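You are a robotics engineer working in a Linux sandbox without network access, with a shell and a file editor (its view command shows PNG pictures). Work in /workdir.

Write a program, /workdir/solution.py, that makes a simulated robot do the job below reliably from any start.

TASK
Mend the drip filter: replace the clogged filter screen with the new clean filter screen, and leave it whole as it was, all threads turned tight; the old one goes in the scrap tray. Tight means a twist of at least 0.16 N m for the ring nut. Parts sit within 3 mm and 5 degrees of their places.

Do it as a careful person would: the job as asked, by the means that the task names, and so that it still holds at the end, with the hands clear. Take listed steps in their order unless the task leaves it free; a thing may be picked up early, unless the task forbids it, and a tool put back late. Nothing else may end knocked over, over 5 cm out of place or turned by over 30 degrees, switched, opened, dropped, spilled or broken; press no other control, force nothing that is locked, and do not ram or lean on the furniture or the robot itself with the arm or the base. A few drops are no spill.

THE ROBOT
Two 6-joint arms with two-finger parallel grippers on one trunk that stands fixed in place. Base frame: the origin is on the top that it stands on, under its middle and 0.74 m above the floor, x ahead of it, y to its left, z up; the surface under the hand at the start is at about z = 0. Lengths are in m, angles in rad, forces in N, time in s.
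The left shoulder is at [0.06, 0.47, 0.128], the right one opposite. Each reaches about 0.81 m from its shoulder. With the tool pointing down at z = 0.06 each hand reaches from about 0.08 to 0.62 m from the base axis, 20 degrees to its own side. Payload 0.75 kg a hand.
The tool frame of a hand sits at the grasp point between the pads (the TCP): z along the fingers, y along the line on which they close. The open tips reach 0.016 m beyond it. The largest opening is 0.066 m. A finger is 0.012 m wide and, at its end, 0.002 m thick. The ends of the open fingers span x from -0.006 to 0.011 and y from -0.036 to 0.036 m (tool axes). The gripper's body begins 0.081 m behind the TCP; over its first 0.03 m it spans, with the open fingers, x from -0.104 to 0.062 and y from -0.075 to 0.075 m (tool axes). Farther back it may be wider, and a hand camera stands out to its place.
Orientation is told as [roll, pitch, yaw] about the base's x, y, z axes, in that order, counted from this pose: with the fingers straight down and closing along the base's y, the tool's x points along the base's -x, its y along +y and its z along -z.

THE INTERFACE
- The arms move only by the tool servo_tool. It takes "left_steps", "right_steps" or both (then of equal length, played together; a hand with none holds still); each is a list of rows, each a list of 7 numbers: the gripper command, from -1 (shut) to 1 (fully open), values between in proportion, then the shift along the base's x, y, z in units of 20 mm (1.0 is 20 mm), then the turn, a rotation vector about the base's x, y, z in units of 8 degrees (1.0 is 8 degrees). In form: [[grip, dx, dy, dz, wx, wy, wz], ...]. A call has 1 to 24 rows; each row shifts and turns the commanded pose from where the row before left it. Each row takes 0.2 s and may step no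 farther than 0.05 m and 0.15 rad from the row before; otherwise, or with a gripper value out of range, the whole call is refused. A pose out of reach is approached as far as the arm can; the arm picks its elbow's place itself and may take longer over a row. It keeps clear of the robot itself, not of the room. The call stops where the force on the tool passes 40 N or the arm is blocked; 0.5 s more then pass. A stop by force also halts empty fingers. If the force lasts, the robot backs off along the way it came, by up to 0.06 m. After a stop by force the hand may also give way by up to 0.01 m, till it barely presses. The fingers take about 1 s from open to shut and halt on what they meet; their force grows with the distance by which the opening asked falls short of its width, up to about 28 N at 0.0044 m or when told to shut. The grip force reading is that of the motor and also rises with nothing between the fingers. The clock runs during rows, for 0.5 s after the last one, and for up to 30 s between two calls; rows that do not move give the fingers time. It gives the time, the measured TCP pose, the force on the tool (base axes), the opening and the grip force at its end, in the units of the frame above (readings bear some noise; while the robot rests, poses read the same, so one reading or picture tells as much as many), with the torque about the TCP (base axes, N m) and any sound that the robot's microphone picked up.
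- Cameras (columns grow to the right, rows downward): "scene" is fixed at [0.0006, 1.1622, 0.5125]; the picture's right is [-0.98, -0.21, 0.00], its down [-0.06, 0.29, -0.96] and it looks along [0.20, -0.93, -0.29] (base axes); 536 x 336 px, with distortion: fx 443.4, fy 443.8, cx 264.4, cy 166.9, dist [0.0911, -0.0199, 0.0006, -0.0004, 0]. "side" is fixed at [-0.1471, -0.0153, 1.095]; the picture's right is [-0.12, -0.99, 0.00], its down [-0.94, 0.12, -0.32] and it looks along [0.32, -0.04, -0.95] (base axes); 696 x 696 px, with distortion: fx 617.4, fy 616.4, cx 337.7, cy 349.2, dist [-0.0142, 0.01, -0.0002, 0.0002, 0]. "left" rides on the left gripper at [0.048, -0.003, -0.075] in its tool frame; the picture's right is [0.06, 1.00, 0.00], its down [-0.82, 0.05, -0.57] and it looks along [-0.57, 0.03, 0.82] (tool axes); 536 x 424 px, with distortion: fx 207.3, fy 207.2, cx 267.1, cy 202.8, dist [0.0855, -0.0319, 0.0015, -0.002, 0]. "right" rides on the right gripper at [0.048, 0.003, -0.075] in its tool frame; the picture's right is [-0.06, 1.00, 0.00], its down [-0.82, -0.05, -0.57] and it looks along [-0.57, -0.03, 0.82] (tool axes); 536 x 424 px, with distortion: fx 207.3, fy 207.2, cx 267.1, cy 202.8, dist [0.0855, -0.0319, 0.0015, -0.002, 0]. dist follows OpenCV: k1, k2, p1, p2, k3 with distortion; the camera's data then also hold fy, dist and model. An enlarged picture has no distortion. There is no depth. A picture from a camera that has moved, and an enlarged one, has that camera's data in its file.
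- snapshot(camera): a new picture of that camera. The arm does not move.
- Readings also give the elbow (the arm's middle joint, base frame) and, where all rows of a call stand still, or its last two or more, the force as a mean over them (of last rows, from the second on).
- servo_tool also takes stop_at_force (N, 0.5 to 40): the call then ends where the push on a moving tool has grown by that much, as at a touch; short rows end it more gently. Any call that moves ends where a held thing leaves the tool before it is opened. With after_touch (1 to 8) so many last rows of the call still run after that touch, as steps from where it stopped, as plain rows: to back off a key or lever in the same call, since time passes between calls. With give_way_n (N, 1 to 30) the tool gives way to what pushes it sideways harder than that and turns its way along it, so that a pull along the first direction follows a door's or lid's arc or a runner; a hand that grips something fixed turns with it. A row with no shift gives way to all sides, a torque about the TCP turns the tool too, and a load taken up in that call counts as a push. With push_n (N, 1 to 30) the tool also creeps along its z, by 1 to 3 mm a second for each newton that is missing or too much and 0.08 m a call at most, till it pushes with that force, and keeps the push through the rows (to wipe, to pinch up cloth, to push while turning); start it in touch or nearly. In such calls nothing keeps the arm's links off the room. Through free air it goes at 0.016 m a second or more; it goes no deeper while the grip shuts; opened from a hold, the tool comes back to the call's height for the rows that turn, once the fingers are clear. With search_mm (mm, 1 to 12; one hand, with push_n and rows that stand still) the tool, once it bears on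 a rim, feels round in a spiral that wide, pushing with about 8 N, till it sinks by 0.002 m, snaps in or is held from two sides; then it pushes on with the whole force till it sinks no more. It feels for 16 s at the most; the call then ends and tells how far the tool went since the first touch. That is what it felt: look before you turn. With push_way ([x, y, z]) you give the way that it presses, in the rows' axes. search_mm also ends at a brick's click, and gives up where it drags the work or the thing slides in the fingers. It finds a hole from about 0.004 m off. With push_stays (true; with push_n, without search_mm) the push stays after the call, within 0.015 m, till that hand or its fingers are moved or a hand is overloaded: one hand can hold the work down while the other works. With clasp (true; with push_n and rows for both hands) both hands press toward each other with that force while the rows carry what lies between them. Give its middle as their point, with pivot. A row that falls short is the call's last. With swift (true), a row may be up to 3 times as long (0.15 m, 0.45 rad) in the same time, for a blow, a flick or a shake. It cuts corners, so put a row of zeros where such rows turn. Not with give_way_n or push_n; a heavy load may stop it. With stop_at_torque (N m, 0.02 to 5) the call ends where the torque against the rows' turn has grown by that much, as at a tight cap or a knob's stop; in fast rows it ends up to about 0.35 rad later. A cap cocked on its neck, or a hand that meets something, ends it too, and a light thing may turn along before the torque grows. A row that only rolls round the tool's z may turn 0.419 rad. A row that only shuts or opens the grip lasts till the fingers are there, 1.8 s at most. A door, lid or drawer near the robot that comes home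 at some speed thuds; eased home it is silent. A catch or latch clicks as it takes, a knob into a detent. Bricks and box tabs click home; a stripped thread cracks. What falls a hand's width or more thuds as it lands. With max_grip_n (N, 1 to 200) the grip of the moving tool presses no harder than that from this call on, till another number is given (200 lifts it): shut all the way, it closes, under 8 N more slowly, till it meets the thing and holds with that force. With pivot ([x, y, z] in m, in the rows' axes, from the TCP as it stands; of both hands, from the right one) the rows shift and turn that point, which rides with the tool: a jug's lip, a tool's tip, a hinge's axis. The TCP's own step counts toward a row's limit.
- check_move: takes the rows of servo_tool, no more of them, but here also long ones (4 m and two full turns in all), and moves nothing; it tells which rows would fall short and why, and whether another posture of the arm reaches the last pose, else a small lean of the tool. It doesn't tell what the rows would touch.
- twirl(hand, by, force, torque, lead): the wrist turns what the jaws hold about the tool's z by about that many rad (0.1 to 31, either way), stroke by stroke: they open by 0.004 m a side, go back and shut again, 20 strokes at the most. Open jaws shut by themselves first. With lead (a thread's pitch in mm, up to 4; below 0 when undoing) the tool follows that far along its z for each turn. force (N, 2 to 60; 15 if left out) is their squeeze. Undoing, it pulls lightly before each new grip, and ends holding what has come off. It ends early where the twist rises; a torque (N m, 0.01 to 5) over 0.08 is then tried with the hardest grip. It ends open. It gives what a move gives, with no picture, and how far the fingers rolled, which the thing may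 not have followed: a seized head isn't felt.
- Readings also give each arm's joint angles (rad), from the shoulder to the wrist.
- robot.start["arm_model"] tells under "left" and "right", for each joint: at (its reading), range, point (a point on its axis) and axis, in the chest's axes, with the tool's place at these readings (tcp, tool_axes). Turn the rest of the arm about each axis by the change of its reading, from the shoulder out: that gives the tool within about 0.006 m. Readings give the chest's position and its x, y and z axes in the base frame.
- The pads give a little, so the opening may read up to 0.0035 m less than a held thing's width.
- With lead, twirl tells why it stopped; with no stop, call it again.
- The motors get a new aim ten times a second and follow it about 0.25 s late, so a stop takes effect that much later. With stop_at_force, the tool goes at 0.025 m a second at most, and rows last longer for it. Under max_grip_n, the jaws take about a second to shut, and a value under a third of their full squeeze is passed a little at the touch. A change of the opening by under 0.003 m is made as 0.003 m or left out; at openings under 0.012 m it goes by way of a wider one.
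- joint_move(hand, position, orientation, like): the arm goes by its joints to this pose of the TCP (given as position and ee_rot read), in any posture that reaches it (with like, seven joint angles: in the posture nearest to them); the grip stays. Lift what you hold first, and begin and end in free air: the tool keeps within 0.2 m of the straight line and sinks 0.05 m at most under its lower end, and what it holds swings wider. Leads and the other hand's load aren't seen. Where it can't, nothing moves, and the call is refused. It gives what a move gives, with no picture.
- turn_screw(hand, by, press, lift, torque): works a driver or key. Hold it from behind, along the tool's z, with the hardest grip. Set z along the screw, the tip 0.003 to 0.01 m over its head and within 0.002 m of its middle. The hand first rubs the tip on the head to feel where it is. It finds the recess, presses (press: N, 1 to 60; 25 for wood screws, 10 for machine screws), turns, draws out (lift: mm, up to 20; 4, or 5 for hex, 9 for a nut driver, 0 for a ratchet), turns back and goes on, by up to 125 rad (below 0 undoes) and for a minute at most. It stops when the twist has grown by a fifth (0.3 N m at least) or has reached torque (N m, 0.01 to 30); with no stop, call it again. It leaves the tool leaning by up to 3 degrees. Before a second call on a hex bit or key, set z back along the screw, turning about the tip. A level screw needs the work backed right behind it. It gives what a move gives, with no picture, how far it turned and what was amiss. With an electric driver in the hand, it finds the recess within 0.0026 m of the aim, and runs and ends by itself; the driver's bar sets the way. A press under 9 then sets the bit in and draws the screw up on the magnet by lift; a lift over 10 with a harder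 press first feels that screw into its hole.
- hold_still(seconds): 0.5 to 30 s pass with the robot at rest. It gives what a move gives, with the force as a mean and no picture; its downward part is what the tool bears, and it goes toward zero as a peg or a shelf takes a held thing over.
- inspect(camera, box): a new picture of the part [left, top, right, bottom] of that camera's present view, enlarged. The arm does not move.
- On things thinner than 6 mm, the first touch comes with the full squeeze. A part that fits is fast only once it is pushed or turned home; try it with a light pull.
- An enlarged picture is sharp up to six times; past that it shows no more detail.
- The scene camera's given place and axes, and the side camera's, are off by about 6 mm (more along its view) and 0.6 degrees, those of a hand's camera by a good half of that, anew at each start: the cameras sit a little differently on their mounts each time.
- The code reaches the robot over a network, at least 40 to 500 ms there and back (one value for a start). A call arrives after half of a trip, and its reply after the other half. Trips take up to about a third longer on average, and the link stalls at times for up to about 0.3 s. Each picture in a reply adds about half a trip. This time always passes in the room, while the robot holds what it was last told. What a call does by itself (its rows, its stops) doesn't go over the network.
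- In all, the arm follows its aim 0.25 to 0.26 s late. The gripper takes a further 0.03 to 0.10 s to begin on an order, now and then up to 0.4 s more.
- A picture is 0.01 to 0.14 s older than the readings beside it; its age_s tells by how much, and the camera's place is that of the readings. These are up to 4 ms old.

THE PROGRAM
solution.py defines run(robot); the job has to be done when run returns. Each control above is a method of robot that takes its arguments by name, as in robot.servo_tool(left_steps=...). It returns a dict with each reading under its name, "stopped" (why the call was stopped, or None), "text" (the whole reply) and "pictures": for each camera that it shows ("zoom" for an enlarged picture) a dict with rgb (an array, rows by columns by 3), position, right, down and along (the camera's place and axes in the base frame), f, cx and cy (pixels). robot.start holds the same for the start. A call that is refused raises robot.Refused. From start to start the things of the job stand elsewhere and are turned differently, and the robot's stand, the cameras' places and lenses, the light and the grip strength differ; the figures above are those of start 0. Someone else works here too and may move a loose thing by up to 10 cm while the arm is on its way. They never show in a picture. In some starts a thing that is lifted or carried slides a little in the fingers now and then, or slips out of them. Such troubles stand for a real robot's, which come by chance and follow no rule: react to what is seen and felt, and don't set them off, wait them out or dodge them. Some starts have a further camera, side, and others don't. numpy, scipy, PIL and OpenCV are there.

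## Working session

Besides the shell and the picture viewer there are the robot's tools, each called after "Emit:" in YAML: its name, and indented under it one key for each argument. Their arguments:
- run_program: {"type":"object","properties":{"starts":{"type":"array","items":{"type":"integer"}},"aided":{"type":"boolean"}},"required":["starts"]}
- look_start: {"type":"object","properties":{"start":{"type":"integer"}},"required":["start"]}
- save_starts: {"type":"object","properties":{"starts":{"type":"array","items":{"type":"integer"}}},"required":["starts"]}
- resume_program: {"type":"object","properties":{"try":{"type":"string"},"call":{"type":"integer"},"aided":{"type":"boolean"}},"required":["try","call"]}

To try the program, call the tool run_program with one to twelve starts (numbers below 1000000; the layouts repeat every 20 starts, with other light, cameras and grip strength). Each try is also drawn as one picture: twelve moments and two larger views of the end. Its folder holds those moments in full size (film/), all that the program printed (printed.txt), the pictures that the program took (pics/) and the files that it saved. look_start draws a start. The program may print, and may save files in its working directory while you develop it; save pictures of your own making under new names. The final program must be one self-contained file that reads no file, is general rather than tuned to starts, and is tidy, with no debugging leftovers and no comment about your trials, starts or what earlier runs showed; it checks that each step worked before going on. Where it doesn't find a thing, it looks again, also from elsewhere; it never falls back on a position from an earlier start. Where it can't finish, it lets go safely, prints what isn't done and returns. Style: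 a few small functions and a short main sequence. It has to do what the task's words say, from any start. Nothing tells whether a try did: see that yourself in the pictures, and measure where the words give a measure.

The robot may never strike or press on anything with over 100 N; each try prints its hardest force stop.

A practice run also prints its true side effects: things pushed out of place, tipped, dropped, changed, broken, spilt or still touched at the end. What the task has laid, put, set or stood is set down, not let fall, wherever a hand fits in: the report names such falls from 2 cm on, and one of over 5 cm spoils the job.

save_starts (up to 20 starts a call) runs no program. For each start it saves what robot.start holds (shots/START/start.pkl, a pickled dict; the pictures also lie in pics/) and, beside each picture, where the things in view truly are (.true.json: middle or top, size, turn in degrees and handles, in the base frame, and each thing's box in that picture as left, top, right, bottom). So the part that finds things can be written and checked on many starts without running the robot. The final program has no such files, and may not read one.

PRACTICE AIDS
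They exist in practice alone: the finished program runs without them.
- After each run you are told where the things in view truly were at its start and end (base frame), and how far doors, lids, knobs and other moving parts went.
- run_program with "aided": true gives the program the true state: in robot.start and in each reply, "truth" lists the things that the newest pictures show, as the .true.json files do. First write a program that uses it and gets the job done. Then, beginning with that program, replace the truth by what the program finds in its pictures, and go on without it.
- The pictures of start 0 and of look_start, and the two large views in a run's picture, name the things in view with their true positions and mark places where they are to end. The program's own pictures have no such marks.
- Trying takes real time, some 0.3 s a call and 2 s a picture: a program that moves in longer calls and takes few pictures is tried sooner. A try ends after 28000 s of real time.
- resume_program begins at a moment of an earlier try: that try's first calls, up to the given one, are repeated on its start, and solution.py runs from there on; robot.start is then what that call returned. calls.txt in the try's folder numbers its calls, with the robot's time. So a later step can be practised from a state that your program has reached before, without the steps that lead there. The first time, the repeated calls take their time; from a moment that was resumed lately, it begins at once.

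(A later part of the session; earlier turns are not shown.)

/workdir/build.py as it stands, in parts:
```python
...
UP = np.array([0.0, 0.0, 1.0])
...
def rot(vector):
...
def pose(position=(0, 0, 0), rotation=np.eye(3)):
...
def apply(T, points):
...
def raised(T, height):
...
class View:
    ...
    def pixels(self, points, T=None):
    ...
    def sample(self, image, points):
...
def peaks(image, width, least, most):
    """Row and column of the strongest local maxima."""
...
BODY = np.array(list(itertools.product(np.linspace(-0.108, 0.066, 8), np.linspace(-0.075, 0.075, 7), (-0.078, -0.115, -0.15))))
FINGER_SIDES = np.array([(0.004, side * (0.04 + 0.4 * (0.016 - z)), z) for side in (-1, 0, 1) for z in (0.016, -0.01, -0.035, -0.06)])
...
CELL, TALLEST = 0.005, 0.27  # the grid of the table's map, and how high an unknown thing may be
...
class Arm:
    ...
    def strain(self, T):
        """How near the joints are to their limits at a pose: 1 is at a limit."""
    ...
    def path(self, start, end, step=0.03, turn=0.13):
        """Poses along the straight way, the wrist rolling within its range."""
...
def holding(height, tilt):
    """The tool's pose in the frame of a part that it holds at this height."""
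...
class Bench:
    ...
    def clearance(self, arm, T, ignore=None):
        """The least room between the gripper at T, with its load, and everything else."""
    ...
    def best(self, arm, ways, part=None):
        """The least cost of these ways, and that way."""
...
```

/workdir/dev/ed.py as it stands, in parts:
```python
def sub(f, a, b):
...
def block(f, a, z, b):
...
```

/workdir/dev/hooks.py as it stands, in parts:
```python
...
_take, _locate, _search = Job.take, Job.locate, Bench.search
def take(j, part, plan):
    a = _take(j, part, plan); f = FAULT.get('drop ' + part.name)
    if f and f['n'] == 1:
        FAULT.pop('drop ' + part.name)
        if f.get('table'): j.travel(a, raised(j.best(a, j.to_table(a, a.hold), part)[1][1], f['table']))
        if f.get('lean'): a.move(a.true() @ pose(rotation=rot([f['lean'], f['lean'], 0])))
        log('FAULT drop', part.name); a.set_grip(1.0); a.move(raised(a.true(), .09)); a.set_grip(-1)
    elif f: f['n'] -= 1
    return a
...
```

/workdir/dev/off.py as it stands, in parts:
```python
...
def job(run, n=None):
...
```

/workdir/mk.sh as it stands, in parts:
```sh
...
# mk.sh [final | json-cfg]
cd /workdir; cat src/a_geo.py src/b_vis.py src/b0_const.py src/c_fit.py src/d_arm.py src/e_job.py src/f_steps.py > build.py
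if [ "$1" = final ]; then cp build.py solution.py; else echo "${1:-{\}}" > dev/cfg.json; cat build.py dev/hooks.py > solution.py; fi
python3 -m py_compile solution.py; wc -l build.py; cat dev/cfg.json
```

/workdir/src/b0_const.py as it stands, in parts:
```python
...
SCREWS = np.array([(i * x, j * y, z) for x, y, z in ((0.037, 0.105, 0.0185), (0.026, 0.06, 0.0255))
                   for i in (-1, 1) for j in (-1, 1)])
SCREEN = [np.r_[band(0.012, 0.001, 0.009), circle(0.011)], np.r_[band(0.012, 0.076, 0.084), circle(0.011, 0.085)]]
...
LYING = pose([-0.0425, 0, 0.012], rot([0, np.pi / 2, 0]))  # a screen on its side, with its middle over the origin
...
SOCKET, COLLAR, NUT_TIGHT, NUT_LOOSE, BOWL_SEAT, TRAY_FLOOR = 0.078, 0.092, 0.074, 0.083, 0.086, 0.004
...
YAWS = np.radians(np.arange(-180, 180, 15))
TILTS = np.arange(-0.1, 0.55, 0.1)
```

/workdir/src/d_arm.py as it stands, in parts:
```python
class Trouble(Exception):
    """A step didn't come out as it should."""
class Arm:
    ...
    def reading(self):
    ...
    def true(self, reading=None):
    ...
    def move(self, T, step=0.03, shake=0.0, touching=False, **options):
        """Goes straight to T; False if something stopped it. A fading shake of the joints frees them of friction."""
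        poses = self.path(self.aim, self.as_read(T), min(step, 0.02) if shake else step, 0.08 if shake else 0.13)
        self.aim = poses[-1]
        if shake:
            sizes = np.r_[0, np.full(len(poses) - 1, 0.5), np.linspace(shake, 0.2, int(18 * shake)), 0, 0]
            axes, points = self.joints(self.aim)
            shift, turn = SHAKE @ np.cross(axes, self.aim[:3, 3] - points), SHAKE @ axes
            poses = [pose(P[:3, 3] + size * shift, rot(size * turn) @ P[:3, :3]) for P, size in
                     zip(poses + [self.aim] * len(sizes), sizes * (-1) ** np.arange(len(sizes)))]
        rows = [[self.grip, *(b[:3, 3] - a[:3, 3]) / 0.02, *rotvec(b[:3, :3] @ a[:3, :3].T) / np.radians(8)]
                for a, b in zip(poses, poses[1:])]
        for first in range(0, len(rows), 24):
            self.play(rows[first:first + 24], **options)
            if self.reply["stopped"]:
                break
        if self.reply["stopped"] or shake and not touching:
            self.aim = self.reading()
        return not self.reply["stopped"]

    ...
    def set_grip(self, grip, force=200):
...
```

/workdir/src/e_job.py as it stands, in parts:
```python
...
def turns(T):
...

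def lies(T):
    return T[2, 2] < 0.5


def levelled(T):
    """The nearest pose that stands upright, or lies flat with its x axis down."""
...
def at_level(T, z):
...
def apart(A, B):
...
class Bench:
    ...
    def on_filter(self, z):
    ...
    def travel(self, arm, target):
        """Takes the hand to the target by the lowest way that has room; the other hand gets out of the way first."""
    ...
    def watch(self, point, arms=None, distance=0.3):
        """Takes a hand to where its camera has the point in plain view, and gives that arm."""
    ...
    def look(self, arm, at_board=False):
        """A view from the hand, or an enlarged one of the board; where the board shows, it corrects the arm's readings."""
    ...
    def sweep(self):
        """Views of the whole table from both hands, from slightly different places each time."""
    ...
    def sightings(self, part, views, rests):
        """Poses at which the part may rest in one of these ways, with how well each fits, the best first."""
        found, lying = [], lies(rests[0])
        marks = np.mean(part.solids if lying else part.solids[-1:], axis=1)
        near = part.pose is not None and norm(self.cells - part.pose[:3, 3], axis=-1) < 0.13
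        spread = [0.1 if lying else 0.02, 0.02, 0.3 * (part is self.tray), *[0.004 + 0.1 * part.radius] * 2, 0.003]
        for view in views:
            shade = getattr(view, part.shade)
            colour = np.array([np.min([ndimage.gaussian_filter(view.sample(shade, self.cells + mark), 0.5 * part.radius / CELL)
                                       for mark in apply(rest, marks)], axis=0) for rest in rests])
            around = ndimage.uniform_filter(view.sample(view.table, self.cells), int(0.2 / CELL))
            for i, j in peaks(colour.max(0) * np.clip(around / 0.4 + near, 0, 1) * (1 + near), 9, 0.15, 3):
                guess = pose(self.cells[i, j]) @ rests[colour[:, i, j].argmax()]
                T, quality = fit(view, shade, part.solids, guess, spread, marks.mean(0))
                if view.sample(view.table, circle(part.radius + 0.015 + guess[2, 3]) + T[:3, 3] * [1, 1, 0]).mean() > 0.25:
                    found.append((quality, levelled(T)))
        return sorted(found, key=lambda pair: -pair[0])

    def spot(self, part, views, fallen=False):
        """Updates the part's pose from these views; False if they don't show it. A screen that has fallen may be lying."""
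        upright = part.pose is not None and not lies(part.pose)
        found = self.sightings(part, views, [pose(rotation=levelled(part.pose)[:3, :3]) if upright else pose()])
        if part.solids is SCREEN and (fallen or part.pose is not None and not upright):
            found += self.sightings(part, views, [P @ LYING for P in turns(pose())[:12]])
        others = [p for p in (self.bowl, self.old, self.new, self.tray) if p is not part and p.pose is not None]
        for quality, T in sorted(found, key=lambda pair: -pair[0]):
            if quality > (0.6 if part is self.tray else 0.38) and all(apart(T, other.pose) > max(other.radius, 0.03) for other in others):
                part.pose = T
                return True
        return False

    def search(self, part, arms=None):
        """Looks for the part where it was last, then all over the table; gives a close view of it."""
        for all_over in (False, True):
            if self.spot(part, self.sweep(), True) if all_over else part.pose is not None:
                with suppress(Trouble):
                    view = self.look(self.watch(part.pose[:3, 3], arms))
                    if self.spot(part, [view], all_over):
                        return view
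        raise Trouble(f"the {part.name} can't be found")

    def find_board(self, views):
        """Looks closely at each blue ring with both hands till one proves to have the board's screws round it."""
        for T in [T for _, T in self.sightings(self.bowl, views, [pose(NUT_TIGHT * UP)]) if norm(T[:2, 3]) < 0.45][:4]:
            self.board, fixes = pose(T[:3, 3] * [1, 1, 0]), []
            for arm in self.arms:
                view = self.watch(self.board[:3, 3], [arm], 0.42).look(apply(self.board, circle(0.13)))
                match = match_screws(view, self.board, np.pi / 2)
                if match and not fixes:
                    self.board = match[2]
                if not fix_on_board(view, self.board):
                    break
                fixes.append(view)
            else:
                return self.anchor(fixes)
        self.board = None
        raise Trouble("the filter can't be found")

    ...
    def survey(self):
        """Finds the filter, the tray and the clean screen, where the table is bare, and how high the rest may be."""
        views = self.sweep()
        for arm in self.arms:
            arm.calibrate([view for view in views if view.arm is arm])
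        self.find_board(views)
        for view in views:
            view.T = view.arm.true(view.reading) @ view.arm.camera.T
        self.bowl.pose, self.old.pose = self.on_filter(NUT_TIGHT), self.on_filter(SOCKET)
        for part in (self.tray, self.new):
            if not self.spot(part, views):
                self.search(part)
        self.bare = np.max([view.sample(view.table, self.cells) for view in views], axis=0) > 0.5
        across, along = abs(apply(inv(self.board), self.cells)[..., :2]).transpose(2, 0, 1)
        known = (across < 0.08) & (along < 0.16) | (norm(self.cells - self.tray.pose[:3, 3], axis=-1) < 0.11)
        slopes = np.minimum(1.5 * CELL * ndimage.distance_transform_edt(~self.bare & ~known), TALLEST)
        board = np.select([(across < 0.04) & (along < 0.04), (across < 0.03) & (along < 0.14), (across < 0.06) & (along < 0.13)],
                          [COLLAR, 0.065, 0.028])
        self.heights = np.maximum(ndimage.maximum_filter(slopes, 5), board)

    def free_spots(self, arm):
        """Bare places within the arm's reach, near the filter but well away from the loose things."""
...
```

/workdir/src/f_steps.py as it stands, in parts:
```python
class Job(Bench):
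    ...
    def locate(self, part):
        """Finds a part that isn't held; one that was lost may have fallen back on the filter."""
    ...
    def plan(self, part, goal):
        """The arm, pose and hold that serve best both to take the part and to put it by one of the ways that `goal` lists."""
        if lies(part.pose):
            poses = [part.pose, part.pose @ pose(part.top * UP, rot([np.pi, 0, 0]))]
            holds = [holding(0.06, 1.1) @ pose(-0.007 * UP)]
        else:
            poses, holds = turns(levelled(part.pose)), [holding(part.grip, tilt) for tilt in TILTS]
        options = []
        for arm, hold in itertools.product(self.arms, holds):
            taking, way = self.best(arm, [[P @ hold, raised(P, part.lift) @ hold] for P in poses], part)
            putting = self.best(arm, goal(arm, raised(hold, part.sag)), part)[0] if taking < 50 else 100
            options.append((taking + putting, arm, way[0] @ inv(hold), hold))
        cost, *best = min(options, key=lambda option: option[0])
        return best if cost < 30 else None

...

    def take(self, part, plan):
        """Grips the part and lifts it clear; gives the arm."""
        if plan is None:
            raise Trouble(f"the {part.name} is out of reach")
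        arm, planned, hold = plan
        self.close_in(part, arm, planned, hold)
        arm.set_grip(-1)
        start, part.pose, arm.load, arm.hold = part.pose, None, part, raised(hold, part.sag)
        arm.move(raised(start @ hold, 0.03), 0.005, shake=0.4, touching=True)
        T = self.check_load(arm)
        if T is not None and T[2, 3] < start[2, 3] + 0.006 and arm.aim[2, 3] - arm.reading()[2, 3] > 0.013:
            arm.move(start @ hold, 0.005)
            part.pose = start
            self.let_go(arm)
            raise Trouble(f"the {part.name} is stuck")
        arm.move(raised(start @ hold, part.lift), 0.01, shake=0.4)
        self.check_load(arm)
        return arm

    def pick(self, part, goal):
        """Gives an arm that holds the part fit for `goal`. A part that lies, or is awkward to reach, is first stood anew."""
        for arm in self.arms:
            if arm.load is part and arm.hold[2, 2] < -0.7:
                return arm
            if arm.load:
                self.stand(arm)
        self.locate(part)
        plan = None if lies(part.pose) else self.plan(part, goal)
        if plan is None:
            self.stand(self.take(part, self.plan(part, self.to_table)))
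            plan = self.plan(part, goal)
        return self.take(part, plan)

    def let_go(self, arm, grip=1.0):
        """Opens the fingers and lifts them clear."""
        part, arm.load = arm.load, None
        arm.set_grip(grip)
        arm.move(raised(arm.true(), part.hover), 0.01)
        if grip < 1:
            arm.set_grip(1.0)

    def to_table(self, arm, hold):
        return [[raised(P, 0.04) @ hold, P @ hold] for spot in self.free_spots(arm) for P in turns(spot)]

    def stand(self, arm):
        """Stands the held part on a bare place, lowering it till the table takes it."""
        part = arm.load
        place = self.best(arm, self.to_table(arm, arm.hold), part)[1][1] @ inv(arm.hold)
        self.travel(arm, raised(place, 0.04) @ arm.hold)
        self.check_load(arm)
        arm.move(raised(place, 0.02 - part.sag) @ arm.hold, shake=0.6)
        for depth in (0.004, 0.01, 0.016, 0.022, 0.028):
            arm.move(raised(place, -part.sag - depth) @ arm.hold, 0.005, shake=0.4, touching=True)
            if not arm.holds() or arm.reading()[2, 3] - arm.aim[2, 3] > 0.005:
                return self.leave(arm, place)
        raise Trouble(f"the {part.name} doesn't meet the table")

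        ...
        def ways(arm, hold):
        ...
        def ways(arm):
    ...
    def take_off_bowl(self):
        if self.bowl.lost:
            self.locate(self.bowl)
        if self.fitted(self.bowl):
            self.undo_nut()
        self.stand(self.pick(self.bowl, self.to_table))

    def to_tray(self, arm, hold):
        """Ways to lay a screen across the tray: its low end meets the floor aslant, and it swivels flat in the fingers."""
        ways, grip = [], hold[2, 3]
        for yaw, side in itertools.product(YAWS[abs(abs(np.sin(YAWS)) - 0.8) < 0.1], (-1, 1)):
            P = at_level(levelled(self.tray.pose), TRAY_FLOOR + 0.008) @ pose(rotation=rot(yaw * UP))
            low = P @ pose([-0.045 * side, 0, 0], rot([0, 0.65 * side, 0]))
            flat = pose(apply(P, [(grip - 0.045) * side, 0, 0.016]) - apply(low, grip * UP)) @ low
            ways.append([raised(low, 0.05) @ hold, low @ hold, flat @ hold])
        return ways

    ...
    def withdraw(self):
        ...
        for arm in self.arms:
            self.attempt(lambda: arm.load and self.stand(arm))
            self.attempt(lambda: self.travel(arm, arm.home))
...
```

```bash
cd /workdir; grep -n -B10 -A6 "STOP" runs/028_start219/log.txt | cut -c1-180; echo; grep "sightings scrap" runs/028_start208/log.txt | cut -c1-150; echo; grep -B14 -A2 "TROUBLE the clogged screen isn't where" runs/028_start216/log.txt | cut -c1-180; echo; grep -h "sightings cl" runs/028_start2{00,03,11,19}/log.txt | cut -c1-130 | head -30
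```

```text
331-223 check_load q 0.72/0.72 at [390 -79.4 112.3] lean [-0.8 -0.2] ERR [0 -0.4 0.3] tilt 0 yaw 57 grip@ [1 0.5 49.1] tilt [6.5 -1.3]
332-224 move r [395 -78 128] ln [-8 -16] y0 lagz 8 Fz -1 w 22.5 miss [-0.4 0.5 8.2] 
333-224 FAULT drop clean screen
334-225 set_grip (1.0,) r [395 -78 128] ln [-8 -16] y0 lagz 9
335-226 move r [394 -80 132] ln [-8 -16] y0 lagz -86 miss [-0.7 -1.1 -85.7] 
336-227 set_grip (-1,) r [394 -80 133] ln [-8 -16] y0 lagz -85 Fz 2 w 0.0
337-227 travel right to [319.4 -3 167.5] strain 0.90 room 26
338-228 move r [346 -25 87] ln [6 -1] y14 lagz -81 Fz 15 w 0.0 miss [21.8 -26.5 -80.8] 
339-229 look fix [-1 1.4 -1.3] 0.8d
340-229 TROUBLE the clean screen isn't in the fingers
341:230 STOP stopped in row 1 (right hand): the force on the tool passed its limit at 44 N (the readings are from after the stop); the commanded pose is now the me
342-230 set_grip (1.0,) r [352 -29 87] ln [8 -2] y17 lagz -79
343-231 move r [381 -67 75] ln [9 -6] y18 lagz -85 miss [29.1 -37.8 -85.1] 
344-232 move r [411 -104 170] ln [9 -10] y20 miss [30.2 -36.4 -79.8] sh
345-232 ===== fit_new_screen
346-232 travel right to [258.7 -41.6 221.7] strain 0.67 room 109
347-233 move r [265 -34 220] ln [10 5] y30 lagz -2 miss [1.2 2.1 -1.6] 

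20 sightings scrap tray 0.91@[307 167] 0.91@[310 162] 0.88@[315 155] 0.77@[320 190] 0.66@[318 190] 0.54@[557 183]
137 sightings scrap tray 0.68@[325 171] 0.29@[552 113] 0.13@[201 418]
142 sightings scrap tray 0.68@[303 162] 0.52@[556 175] 0.14@[503 169]
176 sightings scrap tray 0.52@[326 163] 0.30@[539 94] 0.16@[201 394]
190 sightings scrap tray 0.93@[310 162] 0.91@[307 167] 0.82@[313 153] 0.71@[314 168] 0.54@[559 177] 0.54@[565 167]
193 sightings scrap tray 0.51@[324 164] 0.27@[127 410] 0.23@[535 96]
196 sightings scrap tray 0.30@[325 148] 0.27@[529 85] 0.11@[216 373]
210 sightings scrap tray 0.95@[309 160] 0.93@[307 168] 0.88@[314 153] 0.71@[314 169] 0.54@[558 186] 0.54@[559 175]
213 sightings scrap tray 0.50@[325 162] 0.30@[537 92] 0.13@[206 389]
216 sightings scrap tray 0.49@[325 163] 0.30@[540 96] 0.06@[211 389]
230 sightings scrap tray 0.95@[310 161] 0.91@[306 166] 0.80@[315 153] 0.71@[314 160] 0.55@[560 177] 0.54@[786 -92]
233 sightings scrap tray 0.32@[325 147] 0.23@[533 88] 0.14@[204 385]

147 spot scrap tray True at [313.7 117.4 17.7] lean [-0 -0] ERR [3.7 -2.6 3.7] tilt 0 yaw -90
147 travel left to [290.8 113.9 245.7] strain 0.63 room 230
147 travel right to [280 -450 320] strain 0.73 room 304
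148 move r [268 -442 328] ln [-1 2] y-0 lagz 8 miss [0.5 1.5 8.4] 
149 move l [289 122 243] ln [-0 1] y0 lagz -2 miss [-2.8 1.4 -2.3] 
150 look fix [0.3 3.4 -2.7] 0.4d
150 sightings scrap tray 0.91@[309 114] 0.45@[671 70] 0.19@[772 116]
150 spot scrap tray True at [310 120.3 17.1] lean [-0 0] ERR [0 0.3 3.1] tilt 0 yaw -90
150 scrapped False
150 travel right to [304.2 -109.6 233.8] strain 0.70 room 55
150 travel left to [280 450 320] strain 0.72 room 304
151 move l [291 454 316] ln [-1 1] y-0 lagz -4 miss [2.3 -2.3 -4] 
152 move r [299 -106 240] ln [-0 1] y0 lagz 6 miss [-0.6 -2.5 6] 
153 look fix [-1.3 0.7 0.6] 0.3d
153 TROUBLE the clogged screen isn't where it was
153 travel right to [280 -450 320] strain 0.73 room 304
154 move r [270 -442 324] ln [-1 1] y0 lagz 4 miss [2.6 0.8 4.1] 
--
182 move r [216 -90 80] ln [21 18] y-139 Fz -6 w 22.6 miss [1 -0.6 -4] sh
183 look nofix
183 check_load q 0.53/0.54 at [234.3 -74.6 75.5] lean [-43.3 -37.3] ERR [6.3 1.4 -2.5] tilt 90 yaw -50 grip@ [-7.5 0.3 63] tilt [52.1 -0.3]
183 travel right to [200.1 -101.8 106.6] strain 0.93 room 29
184 move r [216 -90 143] ln [21 17] y-139 lagz -4 Fz -7 w 22.6 miss [0 0.1 -4.1] 
186 move r [195 -92 151] ln [44 -27] y-31 lagz 5 Fz 0 w 22.4 miss [-0.8 1.3 4.6] 
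187 move r [195 -90 116] ln [44 -27] y-31 lagz 9 Fz 5 w 22.4 miss [-1 2.7 9.4] 
188 look nofix
188 check_load q 0.46/0.45 at [199.2 -93.3 91.9] lean [0.9 0] ERR [4.2 2.7 4.9] tilt 178 yaw 124 grip@ [-7.1 0.2 62.9] tilt [51.7 -0.2]
189 move r [195 -91 92] ln [43 -27] y-31 Fz 2 w 22.4 miss [-1.9 1.8 5.4] sh
190 move r [197 -91 72] ln [45 -26] y-30 lagz 9 Fz 12 w 22.4 miss [0.5 1.9 9.4] sh
191 set_grip (1.0,) r [196 -93 64] ln [45 -26] y-30 lagz 2
192 move r [196 -94 119] ln [45 -27] y-30 lagz -10 miss [-0.3 -1.8 -10.3] 
193 look nofix
193 TROUBLE the clogged screen isn't where it was
194 move r [195 -91 243] ln [45 -27] y-30 miss [-0.9 3.3 -6.6] sh
194 ===== scrap_old_screen
194 travel left to [290.4 116.7 229.8] strain 0.59 room 214
194 travel right to [280 -450 320] strain 0.73 room 304
195 move r [267 -445 327] ln [-2 1] y-2 lagz 7 miss [-0.6 -1.7 6.5] 
196 move l [291 124 224] ln [-0 1] y-0 lagz -6 miss [-0.4 1 -5.7] 
197 look fix [0.7 -2.7 2.3] 0.8d
197 sightings scrap tray 0.89@[309 114] 0.39@[669 70] 0.18@[761 113]
197 spot scrap tray True at [310 120.5 18.5] lean [0 0] ERR [0 0.5 4.5] tilt 0 yaw -90
197 scrapped False
197 travel right to [306.8 -109.6 222.5] strain 0.68 room 43
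197 travel left to [280 450 320] strain 0.73 room 304
198 move l [291 455 315] ln [-1 0] y0 lagz -5 miss [2 -1.8 -5.2] 
199 move r [301 -105 228] ln [-1 -0] y-2 lagz 6 miss [-1.2 -1.7 5.6] 
200 look fix [0.4 -0 -0.6] 0.1d
200 TROUBLE the clogged screen isn't where it was
200 travel right to [280 -450 320] strain 0.74 room 304
201 move r [270 -444 324] ln [-2 1] y-2 lagz 4 miss [2.5 -1 4.4] 

18 sightings clean screen 0.63@[195 -96] 0.57@[180 -72] 0.05@[374 134] 0.05@[201 179] 0.04@[205 181] 0.04@[382 136]
164 sightings clogged screen 0.69@[194 -92] 0.64@[192 -89] 0.61@[194 -96] 0.46@[134 128] 0.40@[133 128] 0.25@[123 25]
164 sightings clogged screen 0.73@[142 136] 0.66@[139 136] 0.66@[144 141] 0.47@[228 -65] 0.12@[256 25] 0.06@[260 179]
167 sightings clogged screen 0.83@[194 -99] 0.17@[118 124]
167 sightings clogged screen 0.68@[140 133] 0.26@[135 123] 0.14@[214 160]
169 sightings clogged screen 0.85@[194 -99] 0.18@[117 124]
169 sightings clogged screen 0.71@[139 133] 0.01@[249 153]
171 sightings clogged screen 0.86@[193 -99] 0.19@[117 124]
171 sightings clogged screen 0.66@[140 133] 0.24@[135 123]
18 sightings clean screen 0.77@[301 18] 0.69@[297 34] 0.69@[300 40] 0.56@[304 18] 0.29@[306 21] 0.19@[755 -432]
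138 sightings clogged screen 0.67@[295 31] 0.09@[174 89]
151 sightings clogged screen 0.73@[300 25] 0.71@[298 36] 0.67@[301 42] 0.29@[302 23] 0.26@[306 24] 0.21@[268 121]
151 sightings clogged screen 0.66@[336 224] 0.33@[331 98] 0.31@[256 143] 0.26@[315 76] 0.25@[254 71] 0.19@[255 52]
154 sightings clogged screen 0.84@[303 17] 0.22@[280 179] 0.22@[311 213]
154 sightings clogged screen 0.70@[334 218] 0.21@[304 180]
156 sightings clogged screen 0.82@[303 17] 0.22@[311 214] 0.19@[280 179]
156 sightings clogged screen 0.69@[334 219]
158 sightings clogged screen 0.80@[304 17] 0.22@[310 213] 0.19@[280 180]
158 sightings clogged screen 0.69@[334 219] 0.31@[283 161]
19 sightings clean screen 0.64@[280 -246] 0.63@[285 -248] 0.62@[283 -247] 0.23@[262 -177] 0.23@[348 555] 0.18@[453 552]
152 sightings clogged screen 0.65@[285 -247] 0.64@[280 -246] 0.60@[283 -248] 0.22@[367 162] 0.22@[357 207] 0.21@[362 159]
152 sightings clogged screen 0.75@[396 234] 0.73@[402 230] 0.72@[400 244] 0.68@[402 234] 0.09@[319 104] 0.08@[319 99]
155 sightings clogged screen 0.20@[382 223] 0.20@[385 177]
155 sightings clogged screen 0.68@[394 234]
204 sightings clean screen 0.73@[282 -249] 0.07@[261 -116] 0.00@[785 -130]
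241 sightings clean screen 0.32@[295 -173] 0.28@[262 -220] 0.26@[280 -176] 0.25@[266 -223] 0.25@[274 -173] 0.24@[238 133]
241 sightings clean screen 0.81@[298 -163] 0.76@[303 -164] 0.75@[303 -164] 0.52@[302 -108] 0.12@[308 112] 0.10@[320 98]
244 sightings clean screen 0.23@[264 -216] 0.19@[285 -159] 0.03@[260 -107]
244 sightings clean screen 0.80@[298 -164] 0.04@[314 -26]
18 sightings clean screen 0.63@[384 -79] 0.61@[386 -86] 0.59@[384 -82] 0.06@[311 113] 0.05@[291 61] 0.04@[280 -115]
```

```bash
cd /workdir; cat > dev/t21.py <<'E'
import sys; sys.path.insert(0,'/workdir/dev')
from off import *
for run,name in (('028_start200','old'),('028_start203','old'),('028_start216','new'),('028_start219','new')):
    n=sorted(int(s.split('state')[-1][:-4]) for s in glob.glob(f'runs/{run}/state*.pkl'))[-1]
    j=job(run,n); part=getattr(j,name); print(run, apply(part.pose,.0425*UP), part.pose[:3,2])
    for arm in j.arms:
        for P in [part.pose, part.pose @ pose(part.top * UP, rot([np.pi, 0, 0]))]:
            hold=holding(.06,1.1)@pose(-.007*UP); T=P@hold; pts=apply(T,np.r_[BODY,FINGER_SIDES])
            below=ndimage.map_coordinates(j.heights, ((pts - j.cells[0, 0])[:, :2] / CELL).T, order=1, mode="nearest"); k=(pts[:,2]-below).argmin()
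            print('  ',arm.side,round(arm.strain(T),2),round(arm.strain(raised(T,.07)),2),round(j.clearance(arm,T,part)*1000),'finger' if k>=len(BODY) else 'body',pts[k],below[k].round(3), round(j.best(arm,j.to_table(arm,hold),part)[0],1))
E
python3 dev/t21.py
```

```text
028_start200 [0.122 0.095 0.009] [-0.433 -0.901  0.   ]
   left 0.72 0.63 -47 body [-0.004  0.007  0.046] 0.067 3.7
   left 0.83 0.85 -19 body [0.247 0.183 0.046] 0.065 3.7
   right 0.99 1.03 -47 body [-0.004  0.007  0.046] 0.067 3.4
   right 1.41 1.46 -19 body [0.247 0.183 0.046] 0.065 3.4
028_start203 [0.306 0.187 0.015] [-0.666 -0.746  0.   ]
   left 0.49 0.44 -52 body [0.183 0.088 0.04 ] 0.092 3.5
   left 0.46 0.47 -88 body [0.465 0.254 0.04 ] 0.128 3.5
   right 1.09 1.11 -52 body [0.183 0.088 0.04 ] 0.092 4.5
   right 2.06 2.11 -88 body [0.465 0.254 0.04 ] 0.128 4.5
028_start216 [ 0.342 -0.353  0.016] [-0.833 -0.553 -0.   ]
   left 2.51 2.55 8 finger [ 0.309 -0.328  0.008] 0.0 3.2
   left 2.25 2.3 -57 finger [ 0.375 -0.379  0.008] 0.0 3.2
   right 1.01 1.07 8 finger [ 0.309 -0.328  0.008] 0.0 3.7
   right 0.52 0.42 -57 finger [ 0.375 -0.379  0.008] 0.0 3.7
028_start219 [ 0.406 -0.043  0.009] [-0.497 -0.868 -0.   ]
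   left 1.4 1.45 -67 finger [ 0.349 -0.04   0.024] 0.091 3.0
   left 0.94 0.93 -53 body [0.548 0.055 0.034] 0.087 3.0
   right 1.16 1.19 -67 finger [ 0.349 -0.04   0.024] 0.091 3.6
   right 1.36 1.41 -53 body [0.548 0.055 0.034] 0.087 3.6
```

```bash
cd /workdir; python3 - <<'E'
import sys; sys.path.insert(0,'dev')
from ed import *
sub('src/d_arm.py', '''        if self.reply["stopped"] or shake and not touching:
''', '''        fell_short = norm((self.reading() - self.aim)[:3, 3]) > 0.025
        if self.reply["stopped"] or (shake or fell_short) and not touching:
''')
block('src/e_job.py', "    def spot(", "    def find_board", '''    def spot(self, part, views, fallen=False):
        """Updates the part's pose from these views; False if they don't show it. A screen that has fallen may be lying."""
        lying = part.pose is not None and lies(part.pose)
        found = self.sightings(part, views, [pose() if part.pose is None or lying else pose(rotation=levelled(part.pose)[:3, :3])])
        if part.solids is SCREEN and (fallen or lying):
            found += self.sightings(part, views, [P @ LYING for P in turns(pose())[:12]])
        others = [p for p in (self.bowl, self.old, self.new, self.tray) if p is not part and p.pose is not None]
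        for quality, T in sorted(found, key=lambda pair: -pair[0]):
            if quality > 0.38 and all(apart(T, other.pose) > max(other.radius, 0.03) for other in others):
                part.pose = T
                return True
        return False

    def search(self, part, arms=None):
        """Looks for the part about where it was last, then all over the table; gives a close view of it."""
        for all_over in (False, True):
            if self.spot(part, self.sweep(), True) if all_over else part.pose is not None:
                with suppress(Trouble):
                    view = self.look(self.watch(part.pose[:3, 3], arms))
                    if self.spot(part, [view], all_over):
                        return view
            part.pose = None
        raise Trouble(f"the {part.name} can't be found")

''')
sub('src/e_job.py', "        near = part.pose is not None and norm(self.cells - part.pose[:3, 3], axis=-1) < 0.13\n", "")
sub('src/e_job.py', '''            around = ndimage.uniform_filter(view.sample(view.table, self.cells), int(0.2 / CELL))
            for i, j in peaks(colour.max(0) * np.clip(around / 0.4 + near, 0, 1) * (1 + near), 9, 0.15, 3):
''', '''            if part.pose is None:
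                likely = np.clip(ndimage.uniform_filter(view.sample(view.table, self.cells), int(0.2 / CELL)) / 0.4, 0, 1)
            else:
                likely = norm(self.cells - part.pose[:3, 3], axis=-1) < 0.14
            for i, j in peaks(colour.max(0) * likely, 9, 0.15, 3):
''')
sub('src/e_job.py', "        self.bowl.pose, self.old.pose = self.on_filter(NUT_TIGHT), self.on_filter(SOCKET)\n        for part in (self.tray, self.new):\n", "        self.bowl.pose, self.old.pose = self.on_filter(NUT_TIGHT), self.on_filter(SOCKET)\n        for part in (self.tray, self.new):\n")
sub('src/e_job.py', "def lies(T):", '''def holding_flat(height, tilt):
    """The same for a screen that lies, taken near the fingertips so that these clear the table."""
    return holding(height, tilt) @ pose(-0.007 * UP)


def lies(T):''')
sub('src/f_steps.py', "            holds = [holding(0.06, 1.1) @ pose(-0.007 * UP)]\n", "            holds = [holding_flat(0.06, SLANT), holding_flat(0.045, np.pi / 2)]\n")
sub('src/f_steps.py', "            options.append((taking + putting, arm,", "            options.append((taking + putting + 10 * (hold[2, 2] > -0.2), arm,")
block('src/f_steps.py', "    def pick(", "    def let_go", '''    def pick(self, part, goal):
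        """Gives an arm that holds the part fit for `goal`. A part that lies, or is awkward to reach, is first set down anew."""
        for arm in self.arms:
            if arm.load is part and arm.hold[2, 2] < -0.7:
                return arm
            if arm.load:
                self.set_down(arm)
        for _ in range(3):
            self.locate(part)
            plan = None if lies(part.pose) else self.plan(part, goal)
            if plan:
                return self.take(part, *plan)
            plan = self.plan(part, self.to_table)
            if not plan:
                break
            self.set_down(self.take(part, *plan))
        raise Trouble(f"the {part.name} is out of reach")

''')
sub('src/f_steps.py', '''    def take(self, part, plan):
        """Grips the part and lifts it clear; gives the arm."""
        if plan is None:
            raise Trouble(f"the {part.name} is out of reach")
        arm, planned, hold = plan
''', '''    def take(self, part, arm, planned, hold):
        """Grips the part and lifts it clear; gives the arm."""
''')
block('src/f_steps.py', "    def to_table(", "        self.travel(arm, raised(place, 0.04)", '''    def to_table(self, arm, hold):
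        """Ways to stand a part on a bare place; a screen held crosswise is laid down so that it can be taken aslant."""
        spots = [P for spot in self.free_spots(arm) for P in turns(spot)]
        if hold[2, 2] > -0.2:
            return [[P @ LYING @ holding_flat(0.06, SLANT), P @ LYING @ hold] for P in spots]
        return [[raised(P, 0.07) @ hold, P @ hold] for P in spots]

    def set_down(self, arm):
        """Sets the held part on a bare place, lowering it till the table takes it."""
        part = arm.load
        place = self.best(arm, self.to_table(arm, arm.hold), part)[1][1] @ inv(arm.hold)
''')
sub('src/f_steps.py', "        self.stand(self.pick(self.bowl", "        self.set_down(self.pick(self.bowl")
sub('src/f_steps.py', "arm.load and self.stand(arm)", "arm.load and self.set_down(arm)")
block('src/f_steps.py', "        for yaw, side in itertools.product(YAWS[abs", "            ways.append([raised(low", '''        for yaw in YAWS[abs(abs(np.sin(YAWS)) - 0.8) < 0.1]:
            P = at_level(self.tray.pose, TRAY_FLOOR + 0.008) @ pose(rotation=rot(yaw * UP))
            low = P @ pose([-0.045, 0, 0], rot([0, 0.65, 0]))
            flat = pose(apply(P, [grip - 0.045, 0, 0.016]) - apply(low, grip * UP)) @ low
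''')
sub('src/b0_const.py', "TILTS = np.arange(-0.1, 0.55, 0.1)\n", "TILTS = np.arange(-0.1, 0.55, 0.1)  # of the hand against a part that stands\nSLANT = 1.1  # a tilt that lets the hand both take a lying screen and stand it up\n")
sub('dev/hooks.py', "def take(j, part, plan):\n    a = _take(j, part, plan)", "def take(j, part, *plan):\n    a = _take(j, part, *plan)")
sub('dev/hooks.py', "a.move(raised(a.true(), .09)); a.set_grip(-1)", "a.move(a.true() @ pose([0, 0, -.04])); a.set_grip(-1)")
E
./mk.sh; cat > dev/t13.py <<'E'
import sys; sys.path.insert(0,'/workdir/dev')
from off import *
import time
RUNS={}
for d in sorted(glob.glob('/workdir/runs/02[456]_*')): RUNS[int(d.split('start')[1])%20]=d.split('/')[-1]
def vis(j,arm,T):
    u,v=arm.camera.pixels(apply(j.board,SCREWS),T@arm.camera.T).T
    return int(np.sum((abs(u-268)<255)&(v>8)))
def yaw(T): return round(np.degrees(np.arctan2(-T[0,1],T[1,1])))
def desc(j,arm,way,part): return f"y{yaw(way[0])} s{max(arm.strain(T) for T in way):.2f} r{min(j.clearance(arm,T,part) for T in way)*1000:.0f}"
def plan(j,part,goal,seat=False):
    p=j.plan(part,goal)
    if not p: return None,None,'FAIL'
    arm,P,hold=p; c,w=j.best(arm,goal(arm,raised(hold,part.sag)),part)
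    return arm,w[-1]@inv(raised(hold,part.sag)),f"{arm.side[0]} t{np.degrees(hold[0,2]):.0f} {desc(j,arm,[P@hold,raised(P,part.lift)@hold],part)} > {desc(j,arm,w,part)}"+(f" v{[vis(j,arm,T) for T in w]}" if seat else '')
if __name__=='__main__':
  for k,r in sorted(RUNS.items()):
    j=job(r); t=time.time(); out=[]
    j.bowl.pose=j.on_filter(.083); a,P,s=plan(j,j.bowl,j.to_table); out.append(s+f" @{P[:2,3].round(2)}" if a else s)
    if a: j.bowl.pose=P
    out.append(plan(j,j.old,j.to_tray)[2]); j.old.pose=None
    print(k,j.c[:2],' | '.join(out))
E
python3 dev/t13.py
```

```text
1048 build.py
{}
0 [0.22 0.05] l t6 y0 s0.79 r25 > y0 s0.51 r41 @[0.33 0.11] | l t11 y0 s0.64 r30 > y44 s0.62 r13
1 [0.32 0.  ] r t17 y29 s0.94 r26 > y0 s0.63 r46 @[ 0.21 -0.01] | l t17 y-31 s0.85 r31 > y43 s0.53 r12
2 [0.17 0.  ] l t6 y3 s0.91 r25 > y15 s0.60 r40 @[0.28 0.05] | l t11 y3 s0.78 r30 > y48 s0.60 r13
3 [0.22 0.05] l t0 y0 s0.78 r25 > y-75 s0.44 r16 @[0.1  0.06] | l t11 y0 s0.60 r30 > y46 s0.57 r13
4 [ 0.32 -0.05] r t6 y0 s0.92 r25 > y0 s0.48 r45 @[ 0.42 -0.22] | l t27 y-60 s0.78 r32 > y-46 s0.52 r11
5 [0.17 0.05] l t0 y1 s0.72 r25 > y0 s0.40 r45 @[0.38 0.21] | l t11 y1 s0.61 r30 > y46 s0.73 r13
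6 [0.27 0.1 ] l t0 y1 s0.68 r25 > y0 s0.60 r45 @[0.39 0.13] | l t11 y1 s0.47 r30 > y47 s0.54 r13
7 [0.22 0.05] l t0 y1 s0.77 r25 > y-75 s0.42 r19 @[0.11 0.06] | l t11 y1 s0.59 r30 > y47 s0.56 r13
8 [ 0.32 -0.05] r t6 y-2 s0.92 r25 > y0 s0.59 r45 @[ 0.44 -0.18] | l t22 y-32 s0.96 r31 > y42 s0.59 r11
9 [0.17 0.  ] l t6 y1 s0.90 r25 > y0 s0.59 r45 @[0.29 0.05] | l t11 y1 s0.77 r30 > y47 s0.62 r13
10 [0.17 0.05] l t6 y1 s0.69 r25 > y0 s0.53 r45 @[0.28 0.05] | l t11 y1 s0.60 r30 > y47 s0.70 r13
11 [0.27 0.  ] r t11 y14 s0.96 r25 > y60 s0.49 r28 @[0.15 0.  ] | l t11 y-16 s0.85 r30 > y44 s0.50 r13
12 [ 0.17 -0.05] r t0 y-4 s0.71 r25 > y0 s0.42 r29 @[ 0.25 -0.15] | l t17 y-34 s0.90 r31 > y40 s0.70 r12
13 [ 0.27 -0.05] r t6 y0 s0.84 r25 > y0 s0.54 r45 @[ 0.24 -0.24] | l t17 y-30 s0.96 r31 > y45 s0.59 r12
14 [0.22 0.  ] r t6 y1 s0.96 r25 > y0 s0.51 r45 @[ 0.35 -0.1 ] | l t11 y-14 s0.81 r30 > y45 s0.55 r13
15 [0.27 0.  ] r t11 y16 s0.96 r25 > y0 s0.62 r45 @[ 0.16 -0.1 ] | l t11 y1 s0.89 r30 > y46 s0.50 r13
16 [ 0.32 -0.1 ] r t6 y1 s0.78 r25 > y0 s0.61 r45 @[ 0.45 -0.19] | l t27 y-59 s0.98 r32 > y-44 s0.60 r11
17 [0.27 0.  ] r t11 y14 s0.93 r25 > y30 s0.48 r29 @[ 0.26 -0.17] | l t11 y-1 s0.88 r30 > y44 s0.50 r13
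18 [0.32 0.1 ] l t0 y-2 s0.83 r25 > y-75 s0.40 r45 @[0.21 0.11] | l t11 y-2 s0.60 r30 > y43 s0.46 r13
19 [0.32 0.  ] l t17 y-29 s0.90 r26 > y-90 s0.56 r43 @[0.21 0.02] | l t17 y-29 s0.79 r31 > y-44 s0.53 r12
```

```bash
cd /workdir && ls && cat mk.sh && wc -l src/*.py && ls runs 2>/dev/null | tail -5
```

```text
__pycache__
build.py
dev
exp.py
final_v1.py
mk.sh
mont.py
pics
runs
shots
solution.py
src
src_025
start0
v
#!/bin/sh
# mk.sh [final | json-cfg]
cd /workdir; cat src/a_geo.py src/b_vis.py src/b0_const.py src/c_fit.py src/d_arm.py src/e_job.py src/f_steps.py > build.py
if [ "$1" = final ]; then cp build.py solution.py; else echo "${1:-{\}}" > dev/cfg.json; cat build.py dev/hooks.py > solution.py; fi
python3 -m py_compile solution.py; wc -l build.py; cat dev/cfg.json
   60 src/a_geo.py
   34 src/b0_const.py
   53 src/b_vis.py
  133 src/c_fit.py
  137 src/d_arm.py
  270 src/e_job.py
  361 src/f_steps.py
 1048 total
028_start203
028_start208
028_start211
028_start216
028_start219
```

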